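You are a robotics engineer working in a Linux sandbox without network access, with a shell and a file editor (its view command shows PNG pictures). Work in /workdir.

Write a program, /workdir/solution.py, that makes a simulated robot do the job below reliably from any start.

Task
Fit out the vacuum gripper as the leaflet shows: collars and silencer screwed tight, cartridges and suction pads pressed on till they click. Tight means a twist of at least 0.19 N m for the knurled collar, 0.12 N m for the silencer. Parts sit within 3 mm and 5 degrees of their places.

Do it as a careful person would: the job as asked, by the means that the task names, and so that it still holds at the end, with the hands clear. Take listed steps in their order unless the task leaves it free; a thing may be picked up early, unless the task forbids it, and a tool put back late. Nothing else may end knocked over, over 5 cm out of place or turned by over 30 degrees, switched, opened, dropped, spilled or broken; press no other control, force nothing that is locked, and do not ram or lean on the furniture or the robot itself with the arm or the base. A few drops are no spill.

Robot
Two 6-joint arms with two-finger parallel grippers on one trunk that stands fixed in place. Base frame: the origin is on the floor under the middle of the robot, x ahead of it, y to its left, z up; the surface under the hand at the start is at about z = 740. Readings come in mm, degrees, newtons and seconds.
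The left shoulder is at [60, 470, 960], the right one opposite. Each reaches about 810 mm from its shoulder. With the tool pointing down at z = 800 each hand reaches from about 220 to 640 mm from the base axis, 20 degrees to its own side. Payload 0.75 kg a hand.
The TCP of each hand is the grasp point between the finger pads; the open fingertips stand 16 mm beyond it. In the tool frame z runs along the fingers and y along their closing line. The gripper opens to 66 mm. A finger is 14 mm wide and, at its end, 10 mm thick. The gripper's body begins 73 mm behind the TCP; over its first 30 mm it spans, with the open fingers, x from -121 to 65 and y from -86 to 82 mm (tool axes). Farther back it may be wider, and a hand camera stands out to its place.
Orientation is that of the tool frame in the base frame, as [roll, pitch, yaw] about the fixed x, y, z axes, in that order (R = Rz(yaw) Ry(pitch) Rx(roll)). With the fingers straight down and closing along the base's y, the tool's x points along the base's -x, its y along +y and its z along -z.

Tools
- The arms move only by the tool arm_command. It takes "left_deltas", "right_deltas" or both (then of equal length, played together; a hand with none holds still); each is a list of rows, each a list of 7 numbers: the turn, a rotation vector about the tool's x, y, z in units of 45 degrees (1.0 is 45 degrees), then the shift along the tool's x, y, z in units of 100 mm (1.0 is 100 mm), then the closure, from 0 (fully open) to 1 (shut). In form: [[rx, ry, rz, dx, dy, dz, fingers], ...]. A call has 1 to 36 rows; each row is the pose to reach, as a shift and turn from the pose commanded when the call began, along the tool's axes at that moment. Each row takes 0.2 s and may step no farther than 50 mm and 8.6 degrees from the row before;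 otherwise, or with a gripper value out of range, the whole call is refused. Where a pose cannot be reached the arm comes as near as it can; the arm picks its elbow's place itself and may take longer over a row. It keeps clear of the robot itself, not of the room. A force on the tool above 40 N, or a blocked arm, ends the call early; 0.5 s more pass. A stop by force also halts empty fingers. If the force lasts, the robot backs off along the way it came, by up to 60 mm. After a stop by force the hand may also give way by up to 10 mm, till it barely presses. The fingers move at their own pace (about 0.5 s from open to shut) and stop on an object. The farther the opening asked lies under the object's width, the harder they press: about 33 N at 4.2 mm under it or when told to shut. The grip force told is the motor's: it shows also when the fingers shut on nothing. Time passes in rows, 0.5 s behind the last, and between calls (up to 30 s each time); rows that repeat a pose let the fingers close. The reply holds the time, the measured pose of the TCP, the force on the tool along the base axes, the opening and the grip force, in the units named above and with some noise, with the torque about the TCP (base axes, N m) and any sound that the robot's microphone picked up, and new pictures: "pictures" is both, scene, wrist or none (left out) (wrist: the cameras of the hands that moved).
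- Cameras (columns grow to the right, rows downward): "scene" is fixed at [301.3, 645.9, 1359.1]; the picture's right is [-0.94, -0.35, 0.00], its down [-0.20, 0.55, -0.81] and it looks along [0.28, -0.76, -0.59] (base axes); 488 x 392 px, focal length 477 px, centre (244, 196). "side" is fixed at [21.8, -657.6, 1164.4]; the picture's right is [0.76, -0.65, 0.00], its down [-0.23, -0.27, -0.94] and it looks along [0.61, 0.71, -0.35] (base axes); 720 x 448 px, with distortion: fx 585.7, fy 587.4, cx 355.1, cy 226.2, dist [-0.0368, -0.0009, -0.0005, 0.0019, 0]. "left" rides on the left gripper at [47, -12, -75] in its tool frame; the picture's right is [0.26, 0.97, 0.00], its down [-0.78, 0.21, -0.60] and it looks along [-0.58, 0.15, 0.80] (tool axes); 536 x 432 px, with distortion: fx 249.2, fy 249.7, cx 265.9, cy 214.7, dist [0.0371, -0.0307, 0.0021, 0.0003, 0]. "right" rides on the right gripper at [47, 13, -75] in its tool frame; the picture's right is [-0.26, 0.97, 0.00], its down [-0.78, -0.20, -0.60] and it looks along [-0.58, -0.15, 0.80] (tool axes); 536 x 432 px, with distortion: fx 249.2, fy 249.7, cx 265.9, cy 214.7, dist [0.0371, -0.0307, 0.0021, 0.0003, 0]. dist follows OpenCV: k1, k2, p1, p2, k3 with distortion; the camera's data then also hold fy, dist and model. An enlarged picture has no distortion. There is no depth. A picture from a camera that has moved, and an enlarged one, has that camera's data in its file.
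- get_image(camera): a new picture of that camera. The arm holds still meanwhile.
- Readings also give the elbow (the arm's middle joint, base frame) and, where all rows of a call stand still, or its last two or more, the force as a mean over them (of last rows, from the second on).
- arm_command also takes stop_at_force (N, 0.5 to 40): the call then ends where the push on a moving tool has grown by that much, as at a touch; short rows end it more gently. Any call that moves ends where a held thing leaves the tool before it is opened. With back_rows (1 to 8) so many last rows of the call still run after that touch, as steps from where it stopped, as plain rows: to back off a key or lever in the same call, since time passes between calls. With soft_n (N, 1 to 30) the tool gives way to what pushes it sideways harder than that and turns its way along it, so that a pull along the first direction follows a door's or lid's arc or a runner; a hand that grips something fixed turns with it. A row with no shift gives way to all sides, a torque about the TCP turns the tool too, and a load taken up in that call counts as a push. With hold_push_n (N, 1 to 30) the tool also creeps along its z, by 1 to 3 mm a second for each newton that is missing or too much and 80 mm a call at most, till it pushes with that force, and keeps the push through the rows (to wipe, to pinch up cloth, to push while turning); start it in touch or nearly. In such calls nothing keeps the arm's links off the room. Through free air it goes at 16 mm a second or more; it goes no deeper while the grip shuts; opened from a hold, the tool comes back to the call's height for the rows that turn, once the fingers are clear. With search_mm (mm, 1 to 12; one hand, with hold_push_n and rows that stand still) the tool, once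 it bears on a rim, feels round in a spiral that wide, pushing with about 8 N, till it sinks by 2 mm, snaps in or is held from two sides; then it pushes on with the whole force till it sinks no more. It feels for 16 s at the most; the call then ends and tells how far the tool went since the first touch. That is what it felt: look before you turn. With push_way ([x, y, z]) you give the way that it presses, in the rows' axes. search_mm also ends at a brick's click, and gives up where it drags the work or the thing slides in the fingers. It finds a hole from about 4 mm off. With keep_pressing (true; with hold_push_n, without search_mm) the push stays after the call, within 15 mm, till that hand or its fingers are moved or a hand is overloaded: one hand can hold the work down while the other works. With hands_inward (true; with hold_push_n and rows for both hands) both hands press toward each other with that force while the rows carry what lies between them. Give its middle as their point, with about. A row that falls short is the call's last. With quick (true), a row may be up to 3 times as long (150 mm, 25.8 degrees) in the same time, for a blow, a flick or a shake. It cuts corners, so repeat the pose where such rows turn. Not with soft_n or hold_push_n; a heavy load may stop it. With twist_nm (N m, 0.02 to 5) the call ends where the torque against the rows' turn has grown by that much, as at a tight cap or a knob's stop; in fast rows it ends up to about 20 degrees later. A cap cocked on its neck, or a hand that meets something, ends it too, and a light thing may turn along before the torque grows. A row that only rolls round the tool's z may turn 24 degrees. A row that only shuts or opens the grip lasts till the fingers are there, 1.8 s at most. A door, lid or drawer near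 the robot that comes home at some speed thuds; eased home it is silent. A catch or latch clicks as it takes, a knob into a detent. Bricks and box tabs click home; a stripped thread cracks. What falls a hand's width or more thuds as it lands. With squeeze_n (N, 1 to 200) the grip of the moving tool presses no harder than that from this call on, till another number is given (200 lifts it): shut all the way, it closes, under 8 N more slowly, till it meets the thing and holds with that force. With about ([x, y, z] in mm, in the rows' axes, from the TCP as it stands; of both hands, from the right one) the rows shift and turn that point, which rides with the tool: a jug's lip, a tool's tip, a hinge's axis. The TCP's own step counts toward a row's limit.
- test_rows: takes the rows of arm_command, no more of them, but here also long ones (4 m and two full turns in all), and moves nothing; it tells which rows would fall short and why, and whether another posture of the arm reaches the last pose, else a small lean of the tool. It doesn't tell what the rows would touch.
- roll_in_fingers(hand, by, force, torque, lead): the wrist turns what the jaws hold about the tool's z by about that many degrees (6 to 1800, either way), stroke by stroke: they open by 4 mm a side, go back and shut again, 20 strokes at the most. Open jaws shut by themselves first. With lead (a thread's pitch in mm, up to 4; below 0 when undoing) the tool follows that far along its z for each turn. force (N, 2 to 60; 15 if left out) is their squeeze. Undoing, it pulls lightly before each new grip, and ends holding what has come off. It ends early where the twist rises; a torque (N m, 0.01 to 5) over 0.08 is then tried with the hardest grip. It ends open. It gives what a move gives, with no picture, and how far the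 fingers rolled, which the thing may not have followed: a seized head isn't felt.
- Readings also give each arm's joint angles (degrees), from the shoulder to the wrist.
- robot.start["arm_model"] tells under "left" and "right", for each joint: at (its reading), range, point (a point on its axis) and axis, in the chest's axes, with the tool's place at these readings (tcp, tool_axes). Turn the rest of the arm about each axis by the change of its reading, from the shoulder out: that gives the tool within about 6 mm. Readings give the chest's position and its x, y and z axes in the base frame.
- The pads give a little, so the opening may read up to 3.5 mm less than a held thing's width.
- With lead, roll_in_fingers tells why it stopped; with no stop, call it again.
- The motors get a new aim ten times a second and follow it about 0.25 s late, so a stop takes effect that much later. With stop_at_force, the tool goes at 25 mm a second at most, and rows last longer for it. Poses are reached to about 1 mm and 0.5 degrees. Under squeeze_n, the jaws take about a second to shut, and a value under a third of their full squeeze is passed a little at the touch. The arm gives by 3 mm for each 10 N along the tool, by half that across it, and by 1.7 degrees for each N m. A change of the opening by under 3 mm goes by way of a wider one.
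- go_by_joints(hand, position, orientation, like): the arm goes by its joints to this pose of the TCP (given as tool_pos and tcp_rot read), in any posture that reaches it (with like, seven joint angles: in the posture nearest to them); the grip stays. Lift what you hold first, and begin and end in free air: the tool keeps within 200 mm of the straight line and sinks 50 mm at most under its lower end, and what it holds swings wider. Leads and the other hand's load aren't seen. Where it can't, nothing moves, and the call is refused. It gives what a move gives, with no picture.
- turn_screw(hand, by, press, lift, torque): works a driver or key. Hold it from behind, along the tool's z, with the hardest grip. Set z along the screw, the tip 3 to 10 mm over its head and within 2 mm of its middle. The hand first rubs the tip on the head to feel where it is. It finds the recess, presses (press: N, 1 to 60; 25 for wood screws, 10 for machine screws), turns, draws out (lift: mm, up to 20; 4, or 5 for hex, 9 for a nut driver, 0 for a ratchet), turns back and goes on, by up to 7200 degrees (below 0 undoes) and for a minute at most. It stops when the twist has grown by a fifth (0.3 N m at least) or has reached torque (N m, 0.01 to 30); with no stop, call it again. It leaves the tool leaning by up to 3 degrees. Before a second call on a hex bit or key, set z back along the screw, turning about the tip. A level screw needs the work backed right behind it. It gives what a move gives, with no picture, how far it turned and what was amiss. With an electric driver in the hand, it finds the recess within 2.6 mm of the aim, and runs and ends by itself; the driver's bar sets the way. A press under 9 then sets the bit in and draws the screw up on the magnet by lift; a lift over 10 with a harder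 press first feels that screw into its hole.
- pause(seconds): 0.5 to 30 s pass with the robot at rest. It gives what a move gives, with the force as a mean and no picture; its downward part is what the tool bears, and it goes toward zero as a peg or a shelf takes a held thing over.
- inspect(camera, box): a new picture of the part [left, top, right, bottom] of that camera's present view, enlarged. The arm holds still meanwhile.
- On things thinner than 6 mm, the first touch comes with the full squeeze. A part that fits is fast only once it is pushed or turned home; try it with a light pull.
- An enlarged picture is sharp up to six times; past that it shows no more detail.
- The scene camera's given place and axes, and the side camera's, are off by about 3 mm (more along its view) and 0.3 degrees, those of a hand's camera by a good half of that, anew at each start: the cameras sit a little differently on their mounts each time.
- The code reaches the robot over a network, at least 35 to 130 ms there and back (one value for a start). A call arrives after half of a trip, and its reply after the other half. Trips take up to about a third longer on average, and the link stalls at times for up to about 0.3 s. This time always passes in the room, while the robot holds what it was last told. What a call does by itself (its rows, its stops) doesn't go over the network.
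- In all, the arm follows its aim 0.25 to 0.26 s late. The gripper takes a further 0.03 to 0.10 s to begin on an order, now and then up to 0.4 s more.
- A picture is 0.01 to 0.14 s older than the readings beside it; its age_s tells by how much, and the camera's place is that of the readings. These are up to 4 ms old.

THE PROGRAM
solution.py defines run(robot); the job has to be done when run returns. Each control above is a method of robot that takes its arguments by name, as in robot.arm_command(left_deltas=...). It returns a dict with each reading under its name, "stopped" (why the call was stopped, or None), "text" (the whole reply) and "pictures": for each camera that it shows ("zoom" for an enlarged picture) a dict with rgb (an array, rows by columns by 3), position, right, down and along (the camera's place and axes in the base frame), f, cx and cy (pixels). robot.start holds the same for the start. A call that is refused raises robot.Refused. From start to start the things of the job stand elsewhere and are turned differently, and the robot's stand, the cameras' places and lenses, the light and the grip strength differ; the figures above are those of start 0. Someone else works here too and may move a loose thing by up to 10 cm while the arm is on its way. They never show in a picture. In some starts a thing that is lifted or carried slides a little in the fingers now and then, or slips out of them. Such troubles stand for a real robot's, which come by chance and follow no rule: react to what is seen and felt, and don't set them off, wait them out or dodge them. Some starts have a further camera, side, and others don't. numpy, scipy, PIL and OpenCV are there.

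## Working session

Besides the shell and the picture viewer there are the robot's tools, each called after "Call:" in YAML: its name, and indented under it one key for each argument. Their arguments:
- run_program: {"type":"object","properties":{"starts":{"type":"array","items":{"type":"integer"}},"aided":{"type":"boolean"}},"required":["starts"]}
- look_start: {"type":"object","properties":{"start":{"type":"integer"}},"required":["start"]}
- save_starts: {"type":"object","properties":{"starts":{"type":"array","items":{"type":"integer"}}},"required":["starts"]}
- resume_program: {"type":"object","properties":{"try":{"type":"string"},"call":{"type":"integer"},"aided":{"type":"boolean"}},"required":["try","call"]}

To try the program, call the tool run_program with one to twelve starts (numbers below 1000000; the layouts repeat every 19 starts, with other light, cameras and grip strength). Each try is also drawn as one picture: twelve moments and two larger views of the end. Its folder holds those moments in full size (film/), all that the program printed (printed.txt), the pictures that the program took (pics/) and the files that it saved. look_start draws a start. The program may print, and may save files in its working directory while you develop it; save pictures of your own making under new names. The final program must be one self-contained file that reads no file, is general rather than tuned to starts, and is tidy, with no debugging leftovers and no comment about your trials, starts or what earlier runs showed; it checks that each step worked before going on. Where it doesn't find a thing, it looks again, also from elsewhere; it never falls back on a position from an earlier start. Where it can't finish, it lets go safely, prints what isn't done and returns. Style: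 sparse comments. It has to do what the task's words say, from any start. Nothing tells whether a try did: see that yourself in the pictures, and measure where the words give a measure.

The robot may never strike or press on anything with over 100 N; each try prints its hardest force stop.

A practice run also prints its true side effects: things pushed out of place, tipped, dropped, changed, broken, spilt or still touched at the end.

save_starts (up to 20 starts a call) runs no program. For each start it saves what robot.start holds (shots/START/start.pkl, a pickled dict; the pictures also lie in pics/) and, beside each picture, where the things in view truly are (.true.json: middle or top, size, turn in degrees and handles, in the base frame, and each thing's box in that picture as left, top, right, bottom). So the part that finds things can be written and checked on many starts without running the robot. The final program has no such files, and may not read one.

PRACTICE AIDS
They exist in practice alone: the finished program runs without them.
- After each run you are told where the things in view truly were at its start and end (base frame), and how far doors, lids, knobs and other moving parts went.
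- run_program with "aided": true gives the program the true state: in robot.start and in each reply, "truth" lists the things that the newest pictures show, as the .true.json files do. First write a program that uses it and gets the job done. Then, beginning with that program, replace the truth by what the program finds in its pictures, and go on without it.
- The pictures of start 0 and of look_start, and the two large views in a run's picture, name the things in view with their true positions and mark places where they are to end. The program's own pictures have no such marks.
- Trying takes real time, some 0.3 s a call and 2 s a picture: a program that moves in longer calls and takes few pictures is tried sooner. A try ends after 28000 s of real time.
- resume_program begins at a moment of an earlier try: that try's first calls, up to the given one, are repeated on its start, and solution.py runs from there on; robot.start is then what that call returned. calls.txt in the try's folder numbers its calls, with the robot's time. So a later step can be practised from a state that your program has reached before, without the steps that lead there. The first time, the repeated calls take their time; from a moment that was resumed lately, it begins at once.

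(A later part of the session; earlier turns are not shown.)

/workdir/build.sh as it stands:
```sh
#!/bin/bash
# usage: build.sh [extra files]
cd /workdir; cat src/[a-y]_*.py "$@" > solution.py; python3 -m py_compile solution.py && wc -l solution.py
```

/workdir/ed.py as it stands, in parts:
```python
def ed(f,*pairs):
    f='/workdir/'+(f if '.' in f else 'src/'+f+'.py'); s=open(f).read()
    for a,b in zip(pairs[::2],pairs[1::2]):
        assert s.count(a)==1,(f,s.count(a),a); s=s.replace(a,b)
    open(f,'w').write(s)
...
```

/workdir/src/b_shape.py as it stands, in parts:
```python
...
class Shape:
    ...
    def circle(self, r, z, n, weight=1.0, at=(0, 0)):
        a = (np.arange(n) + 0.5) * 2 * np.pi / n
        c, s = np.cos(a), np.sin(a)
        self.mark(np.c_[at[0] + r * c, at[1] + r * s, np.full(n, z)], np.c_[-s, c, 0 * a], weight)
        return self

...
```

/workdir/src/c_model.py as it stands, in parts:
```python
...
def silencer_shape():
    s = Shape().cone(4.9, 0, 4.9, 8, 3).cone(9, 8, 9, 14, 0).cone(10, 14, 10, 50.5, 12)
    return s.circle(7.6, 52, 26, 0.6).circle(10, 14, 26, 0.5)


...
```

```bash
cd /workdir; cat src/j_job.py src/y_run.py dev.py
```

```text
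# ---------------------------------------------------------------- the job

RELAY_COST = 36.0


class Seat:
    """A place on the fixture, and the part that is in it."""

    def __init__(self, bench, kind, at):
        self.bench, self.kind, self.at = bench, kind, at
        self.part, self.home, self.done, self.looks = None, False, False, 0

    def point(self, height):
        return apply(self.bench.frame.pose, (*self.at, TOP + height))

    def goal(self, spot=None):
        """Where a part's foot is to go, and how far it has to come straight down."""
        spec = PARTS[self.kind]
        return (self.point(spec.rest), spec.depth + 14) if spot is None else (spot, 14)


class Job:
    def __init__(self, robot):
        self.robot, self.bench = robot, Bench(robot)
        self.hands = [Hand(robot, side, self.bench) for side in ("left", "right")]
        self.seats = [Seat(self.bench, kind, at) for kind, at in LEAFLET]
        self.faults = (Trouble, robot.Refused, np.linalg.LinAlgError)
        self.load = None

    def alone(self, hand):
        """Gets the other hand out of the way."""
        self.hands[hand is self.hands[0]].park()
        return hand

    def nearest(self, point):
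        return min(self.hands, key=lambda hand: np.linalg.norm(hand.shoulder - point))

    def overviews(self):
        """Pictures of the whole bench from wherever one can be had."""
        for camera in ("side", "scene"):
            if camera in self.robot.start["pictures"]:
                yield self.bench.snap(camera)
        for hand in self.hands:
            for turn in (0, 25):
                heading = -np.sign(hand.shoulder[1]) * (25 + turn) * DEG
                self.alone(hand).travel(frame(lean(heading, 0), hand.shoulder + rot(UP * heading) @ (340, 0, 100)))
                yield hand.picture()
            hand.park()

    def prepare(self):
        for hand in self.hands:
            hand.travel(hand.rest)
        self.bench.survey(self.overviews())
        for hand in self.hands:
            self.bench.calibrate(hand)
        for hand in self.hands[::-1]:
            self.alone(hand)
            for back, turn, tilt in ((40, 25, 20), (15, -15, 12)):
                middle = apply(self.bench.frame.pose, (0, 0, 190))
                R = lean(bearing(hand, middle) + turn * DEG, tilt * DEG)
                hand.travel(pinch_pose(middle + back * unit((hand.shoulder - middle) * [1, 1, 0]), R))
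                self.bench.look(hand)

    def route(self, seat):
        """The next carry towards filling the seat: hand, part, and the spot where it is handed on, if it is."""
        bench, (end, rise) = self.bench, seat.goal()
        parts = [t for t in bench.things if t.kind == seat.kind and t.base is not bench.frame]
        parts = [t for t in parts if t.base is None] or parts
        if not parts:
            raise Trouble("no %s is to be found" % seat.kind)
        best = (np.inf, None, None, None)
        for hand in self.hands:
            for part in parts:
                cost, A, _ = carry_plan(bench, hand, part, part.pose[:3, 3], end, rise, best[0])
                if A is not None:
                    best = (cost, hand, part, None)
        if best[0] > RELAY_COST:
            taker = self.nearest(end)
            giver, part = min(((h, t) for h in self.hands for t in parts),
                              key=lambda pair: np.linalg.norm(pair[0].shoulder - pair[1].pose[:3, 3]))
            spots = sorted(clear_spots(bench, part), key=lambda p: max(np.linalg.norm(h.shoulder - p) for h in (giver, taker)))
            for spot in spots[:12]:
                cost, A, _ = carry_plan(bench, taker, part, spot, end, rise, best[0] - RELAY_COST + 15)
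                if A is not None:
                    more, A, _ = carry_plan(bench, giver, part, part.pose[:3, 3], spot, 14)
                    best = min(best, (RELAY_COST + 0.5 * (cost + more), giver, part, spot), key=first)
        if best[1] is None:
            raise Trouble("no way to bring a %s" % seat.kind)
        return best[1:]

    def grasp(self, hand, part, end, rise, height=None):
        """Has the hand pinch the part so that it can take it to end. Gives the two stances."""
        spec = PARTS[part.kind]
        self.alone(hand).gape(part)
        for looked in (False, True):
            _, A, B = carry_plan(self.bench, hand, part, part.pose[:3, 3], end, rise)
            if A is None:
                raise Trouble("the %s is out of reach" % part.kind)
            if not looked:
                hand.travel(moved(A.pose, A.aside), spec.height - spec.pinch + 45)
                hand.see(part)
        hand.pinch(part, A, height or spec.pinch)
        return A, B

    def fetch(self, seat):
        hand, part, spot = self.route(seat)
        A, B = self.grasp(hand, part, *seat.goal(spot))
        self.load = hand, spot, B.pose
        hand.take_out(A.aside)

    def deliver(self, seat):
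        hand, spot, T = self.load
        if not hand.grips(hand.held):
            raise Trouble("the %s has left the fingers" % seat.kind)
        if spot is None:
            hand.insert(seat, T)
            hand.press(seat)
            self.check(seat, hand, hand.clicked)
        else:
            hand.set_down(spot, T)

    def set_right(self, seat):
        """Grips a fitted part anew, to press it farther or to take its lean out."""
        spec, part, end = PARTS[seat.kind], seat.part, seat.part.pose[:3, 3]
        hand = min(self.hands, key=lambda hand: carry_plan(self.bench, hand, part, end, end, 14)[0])
        _, B = self.grasp(hand, part, end, 14, spec.height - 7 if seat.home else None)
        self.load, seat.part = (hand, None, B.pose), None
        if seat.home:
            hand.straighten(seat)
        else:
            hand.press(seat)
        self.check(seat, hand, seat.home or hand.clicked)

    def tighten(self, seat):
        point = apply(seat.part.pose, UP * PARTS[seat.kind].turn_at)
        cost, hand = min(((screw_plan(self.bench, h, seat.part, point)[0], h) for h in self.hands), key=first)
        if not np.isfinite(cost):
            raise Trouble("the %s is out of reach" % seat.kind)
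        self.check(seat, hand, self.alone(hand).screw(seat.part))

    def check(self, seat, hand, felt):
        """Judges a step by the click or twist that was felt, and by how the part is seen to sit."""
        spec, part = PARTS[seat.kind], seat.part
        seat.home = felt
        if not hand.gauge(part):
            self.bench.lose(part)
            raise Trouble("the %s is not seen in its place" % seat.kind)
        high = part.place[2, 3] - TOP - spec.home
        seat.home = high < 2 + 0.4 * felt * seat.looks and (felt or not spec.pitch)
        seat.done = seat.home and slant(part.place) < 2.5 + 0.3 * seat.looks
        seat.looks += 1

    def views(self, point):
        """Pictures to look for a stray in, from the scene camera and then from the hands."""
        around = [point + 230 * rot(UP * a * DEG)[0] for a in range(0, 360, 60)]
        for p in [point] + around:
            yield self.bench.close_up(p), p, 160, ()
        for p in [point] + around[::2] + around[1::2]:
            p = (p + point) / 2
            hand = self.alone(self.nearest(p))
            hand.closure = 0.0
            hand.travel(pinch_pose(p * [1, 1, 0] + UP * (TRAVEL + 15), lean(bearing(hand, p), 0)))
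            view = hand.picture()
            self.bench.look(hand, view)
            view.pose = hand.pose @ hand.mount
            yield view, p, 90, finger_screens(hand)

    def search(self, part, seat):
        """Finds a part again: on a pin or in a hole, or wherever it has come to lie."""
        bench, spec = self.bench, PARTS[part.kind]
        places = [(b, flat(x, y, 0, z)) for b in bench.boards for kind, x, y, z in STOCK[b.kind] if kind == part.kind]
        if part.kind == seat.kind:
            places.append((bench.frame, flat(*seat.at, 0, TOP + spec.rest)))
        for view, centre, span, fingers in self.views(part.pose[:3, 3] * [1, 1, 0] + UP * TABLE):
            found = [(score, pose, None) for score, pose in bench.sightings(view, part, centre, span, fingers)]
            for base, place in places:
                if not bench.taken(view, apply(base.pose @ place, UP * spec.height / 2)):
                    score, pose = bench.match(view, part, base.pose @ place, np.eye(6)[:, :3] * 3, fingers)
                    off = pose[2, 3] - TABLE - place[2, 3] if base is bench.frame else 0
                    found.append((score + 0.08, raised(place, off), base))
            score, place, base = max(found, key=first, default=(0, None, None))
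            if score > 0.55:
                bench.put(part, place, base)
                if base is bench.frame:
                    seat.part = part
                return

    def recover(self, seat):
        """Backs off, and finds out where things are now."""
        for hand in self.hands:
            hand.withdraw()
        if self.bench.lost:
            for hand in self.hands:
                hand.park()
            self.bench.follow_boards()
            while self.bench.lost:
                part = self.bench.lost.pop()
                if part is seat.part:
                    seat.part = None
                self.search(part, seat)

    def step(self, seat):
        spec = PARTS[seat.kind]
        if any(hand.held for hand in self.hands):
            self.deliver(seat)
        elif not seat.part:
            self.fetch(seat)
        elif spec.pitch:
            self.tighten(seat)
        else:
            self.set_right(seat)

    def fill(self, seat):
        mishaps, upset = 0, False
        for _ in range(20):
            try:
                if upset:
                    self.recover(seat)
                    upset = False
                self.step(seat)
            except self.faults as why:
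                self.report(why)
                mishaps, upset = mishaps + 1, True
            if seat.done or mishaps > 7:
                break

    def report(self, why):
        print("hitch:", why)

    def put_away(self, hand):
        """Stands the part that the hand still holds on a clear spot."""
        part = hand.held
        for spot in sorted(clear_spots(self.bench, part), key=lambda p: np.linalg.norm(hand.shoulder - p)):
            way = stance(self.bench, hand, part, spot, slant(hand.hold), 14)
            if way.pose is not None and not way.aside.any():
                return hand.set_down(spot, way.pose)
        hand.sink(hand.at(hand.foot) * [1, 1, 0] + UP * TABLE, 5.5)
        hand.let_go(hand.pose @ hand.hold)

    def clear_hands(self):
        """Leaves both hands empty and away from the work."""
        for hand in self.hands:
            for _ in range(3):
                try:
                    hand.withdraw()
                    if hand.held:
                        self.put_away(hand)
                        hand.withdraw()
                    hand.park()
                    break
                except self.faults as why:
                    self.report(why)

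    def work(self):
        """Fills the seats in the leaflet's order, but puts nothing on top of a part that is not done."""
        self.prepare()
        for k, seat in enumerate(self.seats):
            if all(under.done for under in self.seats[:k] if under.at == seat.at):
                self.fill(seat)
                if not seat.done:
                    self.clear_hands()


def run(robot):
    job = Job(robot)
    try:
        job.work()
    except job.faults as why:
        job.report(why)
    job.clear_hands()
    undone = ["%s at %s" % (seat.kind, seat.at) for seat in job.seats if not seat.done]
    print("not done: " + ", ".join(undone) if undone else "all parts are fitted")
import pickle, time, sys, traceback, os
np.set_printoptions(precision=1, suppress=True, linewidth=220)
LOG, EXTRA = [], []
class Spy:
    def __init__(self, robot, n=0):
        self.r, self.n, self.start, self.Refused, self.truth, self.t = robot, n, robot.start, robot.Refused, None, 0
    def __getattr__(self, name):
        if name.startswith('__'): raise AttributeError(name)
        f = getattr(self.r, name)
        def call(**k):
            r = f(**k); self.n += 1; self.t = r.get('t', self.t)
            if r.get("truth"): self.truth = r["truth"]
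            LOG.append((self.n, name, k, {a: b for a, b in r.items() if a not in ("pictures", "text")}))
            if 'search_mm' in k: P('SEEK',r['text'][-200:].replace('\n',' | '))
            if r.get('heard') or (r.get('stopped') and 'torque grew' not in r['stopped']): P('!!', r.get('heard'), r.get('stopped'))
            return r
        return call
SPY=[None]
def P(*a): print('#%d t%.0f'%(SPY[0].n,SPY[0].t),*a,flush=True)
def draw(fit, name):
    im = cv2.resize((255 * (fit.view.rgb / 255.) ** .75).astype(np.uint8), None, fx=1.5, fy=1.5, interpolation=cv2.INTER_CUBIC)
    for f in (fit, getattr(fit, "also", None)):
        if f is not None and len(f.hits):
            for u, h in zip(f.flow()[0], f.hits):
                cv2.circle(im, tuple(np.round(((u + .5) * 1.5 - .5) * 16).astype(int)), 12, (0, 255, 0) if h > .4 else (255, 0, 255), -1, cv2.LINE_AA, 4)
    cv2.imwrite(name + ".jpg", im[..., ::-1], [cv2.IMWRITE_JPEG_QUALITY, 80])
def truths():
    t=SPY[0].truth or []; return [x for x in (t['things'] if isinstance(t,dict) else t) if 'centre' in x and 'tilt' in x]
def nearest_truth(p):
    th=[t for t in truths() if 'board' not in t['name']]
    if not th: return ''
    t=min(th,key=lambda t:np.linalg.norm(t['centre']-p)); return 'true %s %s d%s yaw %s tilt %s'%(t['name'][:8],t['centre'],t['centre']-p,t['yaw'],t['tilt'])
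def wrap(cls,name,before=None,after=None):
    f=getattr(cls,name)
    def g(self,*a,**k):
        b=before(self,*a,**k) if before else None
        r=f(self,*a,**k)
        if after: after(self,r,b,*a,**k)
        return r
    setattr(cls,name,g)
def tilt_of(T): return np.arccos(-T[2,2])/DEG
def _look(s,r,b,arm,*a,**k):
    d=gap(arm.true(b[1])[0],b[0]); tip=arm.at(PINCH); near=sorted(r,key=lambda t:np.linalg.norm(t.pose[:3,3]-tip))[:1]
    P(' look %.2f n%d'%(s.fit.score,len(s.fit.hits)),d[:3],d[3:]/DEG,' '.join('%s %.2f'%(t.kind,r[t]) for t in near+[t for t in r if t.base is None and t not in near]))
    if not arm.held: draw(s.fit,'f%04d'%SPY[0].n)
wrap(Bench,'look',lambda s,arm,*a,**k:(arm.pose,arm.q.copy()),_look)
def _grip(s,r,b,arm,*a):
    e=gap(arm.hold@frame(None,UP*PARTS[arm.held.kind].pinch),b@frame(None,UP*PARTS[arm.held.kind].pinch))
    P('  grip %.2f n%d'%(s.fit.also.score,len(s.fit.also.hits)),e[:3],e[3:5]/DEG,'o',arm.opening,nearest_truth(arm.at(apply(arm.hold,UP*PARTS[arm.held.kind].height/2)))); draw(s.fit,'f%04d'%SPY[0].n)
wrap(Bench,'look_at_grip',lambda s,arm,*a:arm.hold.copy(),_grip)
wrap(Bench,'calibrate',None,lambda s,r,b,arm:P('mount %.2f'%r.score,arm.mount[:3,3]))
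wrap(Hand,'pinch',lambda s,part,T,h:P('PICK',s.side,part.kind,part.pose[:3,3],'tilt %.0f'%tilt_of(T.pose),T.aside if T.aside.any() else ''),lambda s,r,b,part,T,h:P('  held o',s.opening,apply(s.hold,UP*h)-PINCH))
wrap(Hand,'lower',lambda s,*a,**k:SPY[0].n,lambda s,r,b,p,g,*a,**k:SPY[0].n>b and P('  lower %d calls'%(SPY[0].n-b),g-s.at(p),'F',s.push))
wrap(Hand,'sink',lambda s,*a,**k:SPY[0].n,lambda s,r,b,g,*a,**k:P('  sink %d calls'%(SPY[0].n-b),s.at(s.foot)-g,'F',s.push))
wrap(Hand,'insert',lambda s,seat,T:P('INSERT',seat.kind,seat.at,'tilt %.0f'%tilt_of(T)))
wrap(Hand,'set_down',lambda s,foot,T:P('SET',foot,'tilt %.0f'%tilt_of(T)))
wrap(Hand,'screw',lambda s,*a:P('SCREW',s.side),lambda s,r,b,*a:P('screwed',r,'tilt %.0f'%tilt_of(s.pose)))
wrap(Arm,'roll',lambda s,*a,**k:(s.rolled,s.opening),lambda s,r,b,to,pace,*k:k and P('  roll %.0f..%.0f'%(b[0],s.rolled),k,'STOP' if r else '','tw %.2f'%s.twist,'o',b[1],s.opening,'F',s.push))
wrap(Job,'route',lambda s,*a:time.process_time(),lambda s,r,b,*a:P('route %.1fs'%(time.process_time()-b),r[0].side,r[2]))
wrap(Bench,'gauge',None,lambda s,r,b,arm,part:(P('  gauge %.2f n%d'%(s.fit.also.score,len(s.fit.also.hits)),'z%.1f'%(part.place[2,3]-TOP),'lean',part.pose[:2,2]/DEG,'home',PARTS[part.kind].home,nearest_truth(apply(part.pose,UP*PARTS[part.kind].height/2))),draw(s.fit,'f%04d'%SPY[0].n)))
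wrap(Hand,'entered',None,lambda s,r,b,seat:P('  entered',r,s.at(s.foot)-seat.point(PARTS[seat.kind].mouth)))
wrap(Hand,'lift',lambda s,h:(SPY[0].n,s.at(PINCH)),lambda s,r,b,h:P('  lift %d calls'%(SPY[0].n-b[0]),s.at(PINCH)-b[1],'o',s.opening))
def _rep(s,why):
    P('TROUBLE',why,[f.name for f in traceback.extract_tb(sys.exc_info()[2]) if f.name!='g'][2:])
Job.report=_rep
wrap(Job,'search',lambda s,part,seat:P('SEARCH',part.kind,part.pose[:3,3]),lambda s,r,b,part,seat:P('  found' if part in s.bench.things else '  NOT found',part.pose[:3,3],part.pose[:3,2],part.base and part.base.kind,[(t['centre'],t['tilt']) for t in truths() if part.kind.split()[0] in t['name']]))
wrap(Bench,'sightings',None,lambda s,r,b,*a:P('  sightings',[(round(sc,2),T[:3,3].round().tolist(),round(T[2,2])) for sc,T in sorted(r,key=first)[::-1][:4]]))
wrap(Bench,'follow_boards',lambda s:[b.pose for b in s.boards],lambda s,r,old:P('boards moved',[gap(b.pose,o)[[0,1,5]]*[1,1,57] for b,o in zip(s.boards,old)]))
wrap(Job,'fill',lambda s,seat:P('=====',seat.kind,seat.at),lambda s,r,b,seat:P('done',seat.done))
real_run=run
def main(robot):
    real_run(robot); robot.get_image(camera='scene')
    P('END',[(t['name'][:5],t['tilt']) for t in truths() if t['tilt']>2])
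def run(robot):
    EXTRA.append({k:v for k,v in robot.start.items() if k!='pictures'})
    out=sys.stdout; sys.stdout=open('out.txt','w'); SPY[0]=Spy(robot)
    try: main(SPY[0])
    except Exception: traceback.print_exc(file=sys.stdout); print(traceback.format_exc()[-200:],file=out)
    finally:
        pickle.dump((robot.start.get('arm_model'),LOG,[],EXTRA),open('log.pkl','wb')); sys.stdout.flush(); sys.stdout=out
```

```bash
cd /workdir; python3 - <<'E'
from ed import *
ed('src/c_model.py','return s.circle(7.6, 52, 26, 0.6).circle(10, 14, 26, 0.5)','return s.circle(7.6, 52, 26, 0.6).circle(9.9, 50, 26).circle(10, 14, 26, 0.5)')
E
grep -n "circle(9.9" src/*.py; cat ed.py; cat t21.py; ./build.sh dev.py
```

```text
src/c_model.py:44:    return s.circle(7.6, 52, 26, 0.6).circle(9.9, 50, 26).circle(10, 14, 26, 0.5)
def ed(f,*pairs):
    f='/workdir/'+(f if '.' in f else 'src/'+f+'.py'); s=open(f).read()
    for a,b in zip(pairs[::2],pairs[1::2]):
        assert s.count(a)==1,(f,s.count(a),a); s=s.replace(a,b)
    open(f,'w').write(s)
def cut(f,a,b,new):
    f='/workdir/'+(f if '.' in f else 'src/'+f+'.py'); s=open(f).read(); i=s.index(a); j=s.index(b,i+1) if b else len(s)
    open(f,'w').write(s[:i]+new+s[j:])
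from lib import *
am=pickle.load(open('runs/011_start7/log.pkl','rb'))[0]
class Fake:
    def __init__(s,n): s.start=pickle.load(open('shots/%d/start.pkl'%n,'rb')); s.start['arm_model']=am
    def get_image(s,camera): return s.start
def tl(T): return np.arccos(-T[2,2])/DEG
def load(n):
    job=Job(Fake(n)); job.bench.survey([]); return job
if __name__=='__main__':
  for n in map(int,sys.argv[1:]):
    job=load(n); b=job.bench; out=[]; t0=time.process_time()
    for seat in job.seats:
        spec=PARTS[seat.kind]; s=seat.kind[:3]+' '
        try:
            while not seat.part:
                hand,part,spot=job.route(seat)
                end,rise=(seat.point(spec.rest),spec.mouth-spec.rest+14) if spot is None else (spot,14)
                c,A,B=carry_plan(b,hand,part,part.pose[:3,3],end,rise); s+='%s%.0f%s'%(hand.side[0],tl(A.pose),'*%.0f'%np.linalg.norm(A.aside[:2]) if A.aside.any() else '')
                if spot is None: part.base=b.frame; part.place=flat(*seat.at,0,TOP+spec.rest); seat.part=part
                else: part.base=None; part.place=frame(None,spot); s+='(%d,%d)'%tuple(np.round(apply(inv(b.frame.pose),spot)[:2]))
            if spec.pitch:
                pt=apply(seat.part.pose,UP*spec.turn_at); (c,T,half),h=min(((screw_plan(b,h,seat.part,pt),h) for h in job.hands),key=lambda p:p[0][0]); s+=' S%s%.0f/%d'%(h.side[0],tl(T),half)
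        except Exception as e: s+=' FAIL '+str(e)
        out.append(s)
    print(n,'%.0fs'%(time.process_time()-t0),' | '.join(out),flush=True)
1738 solution.py
```

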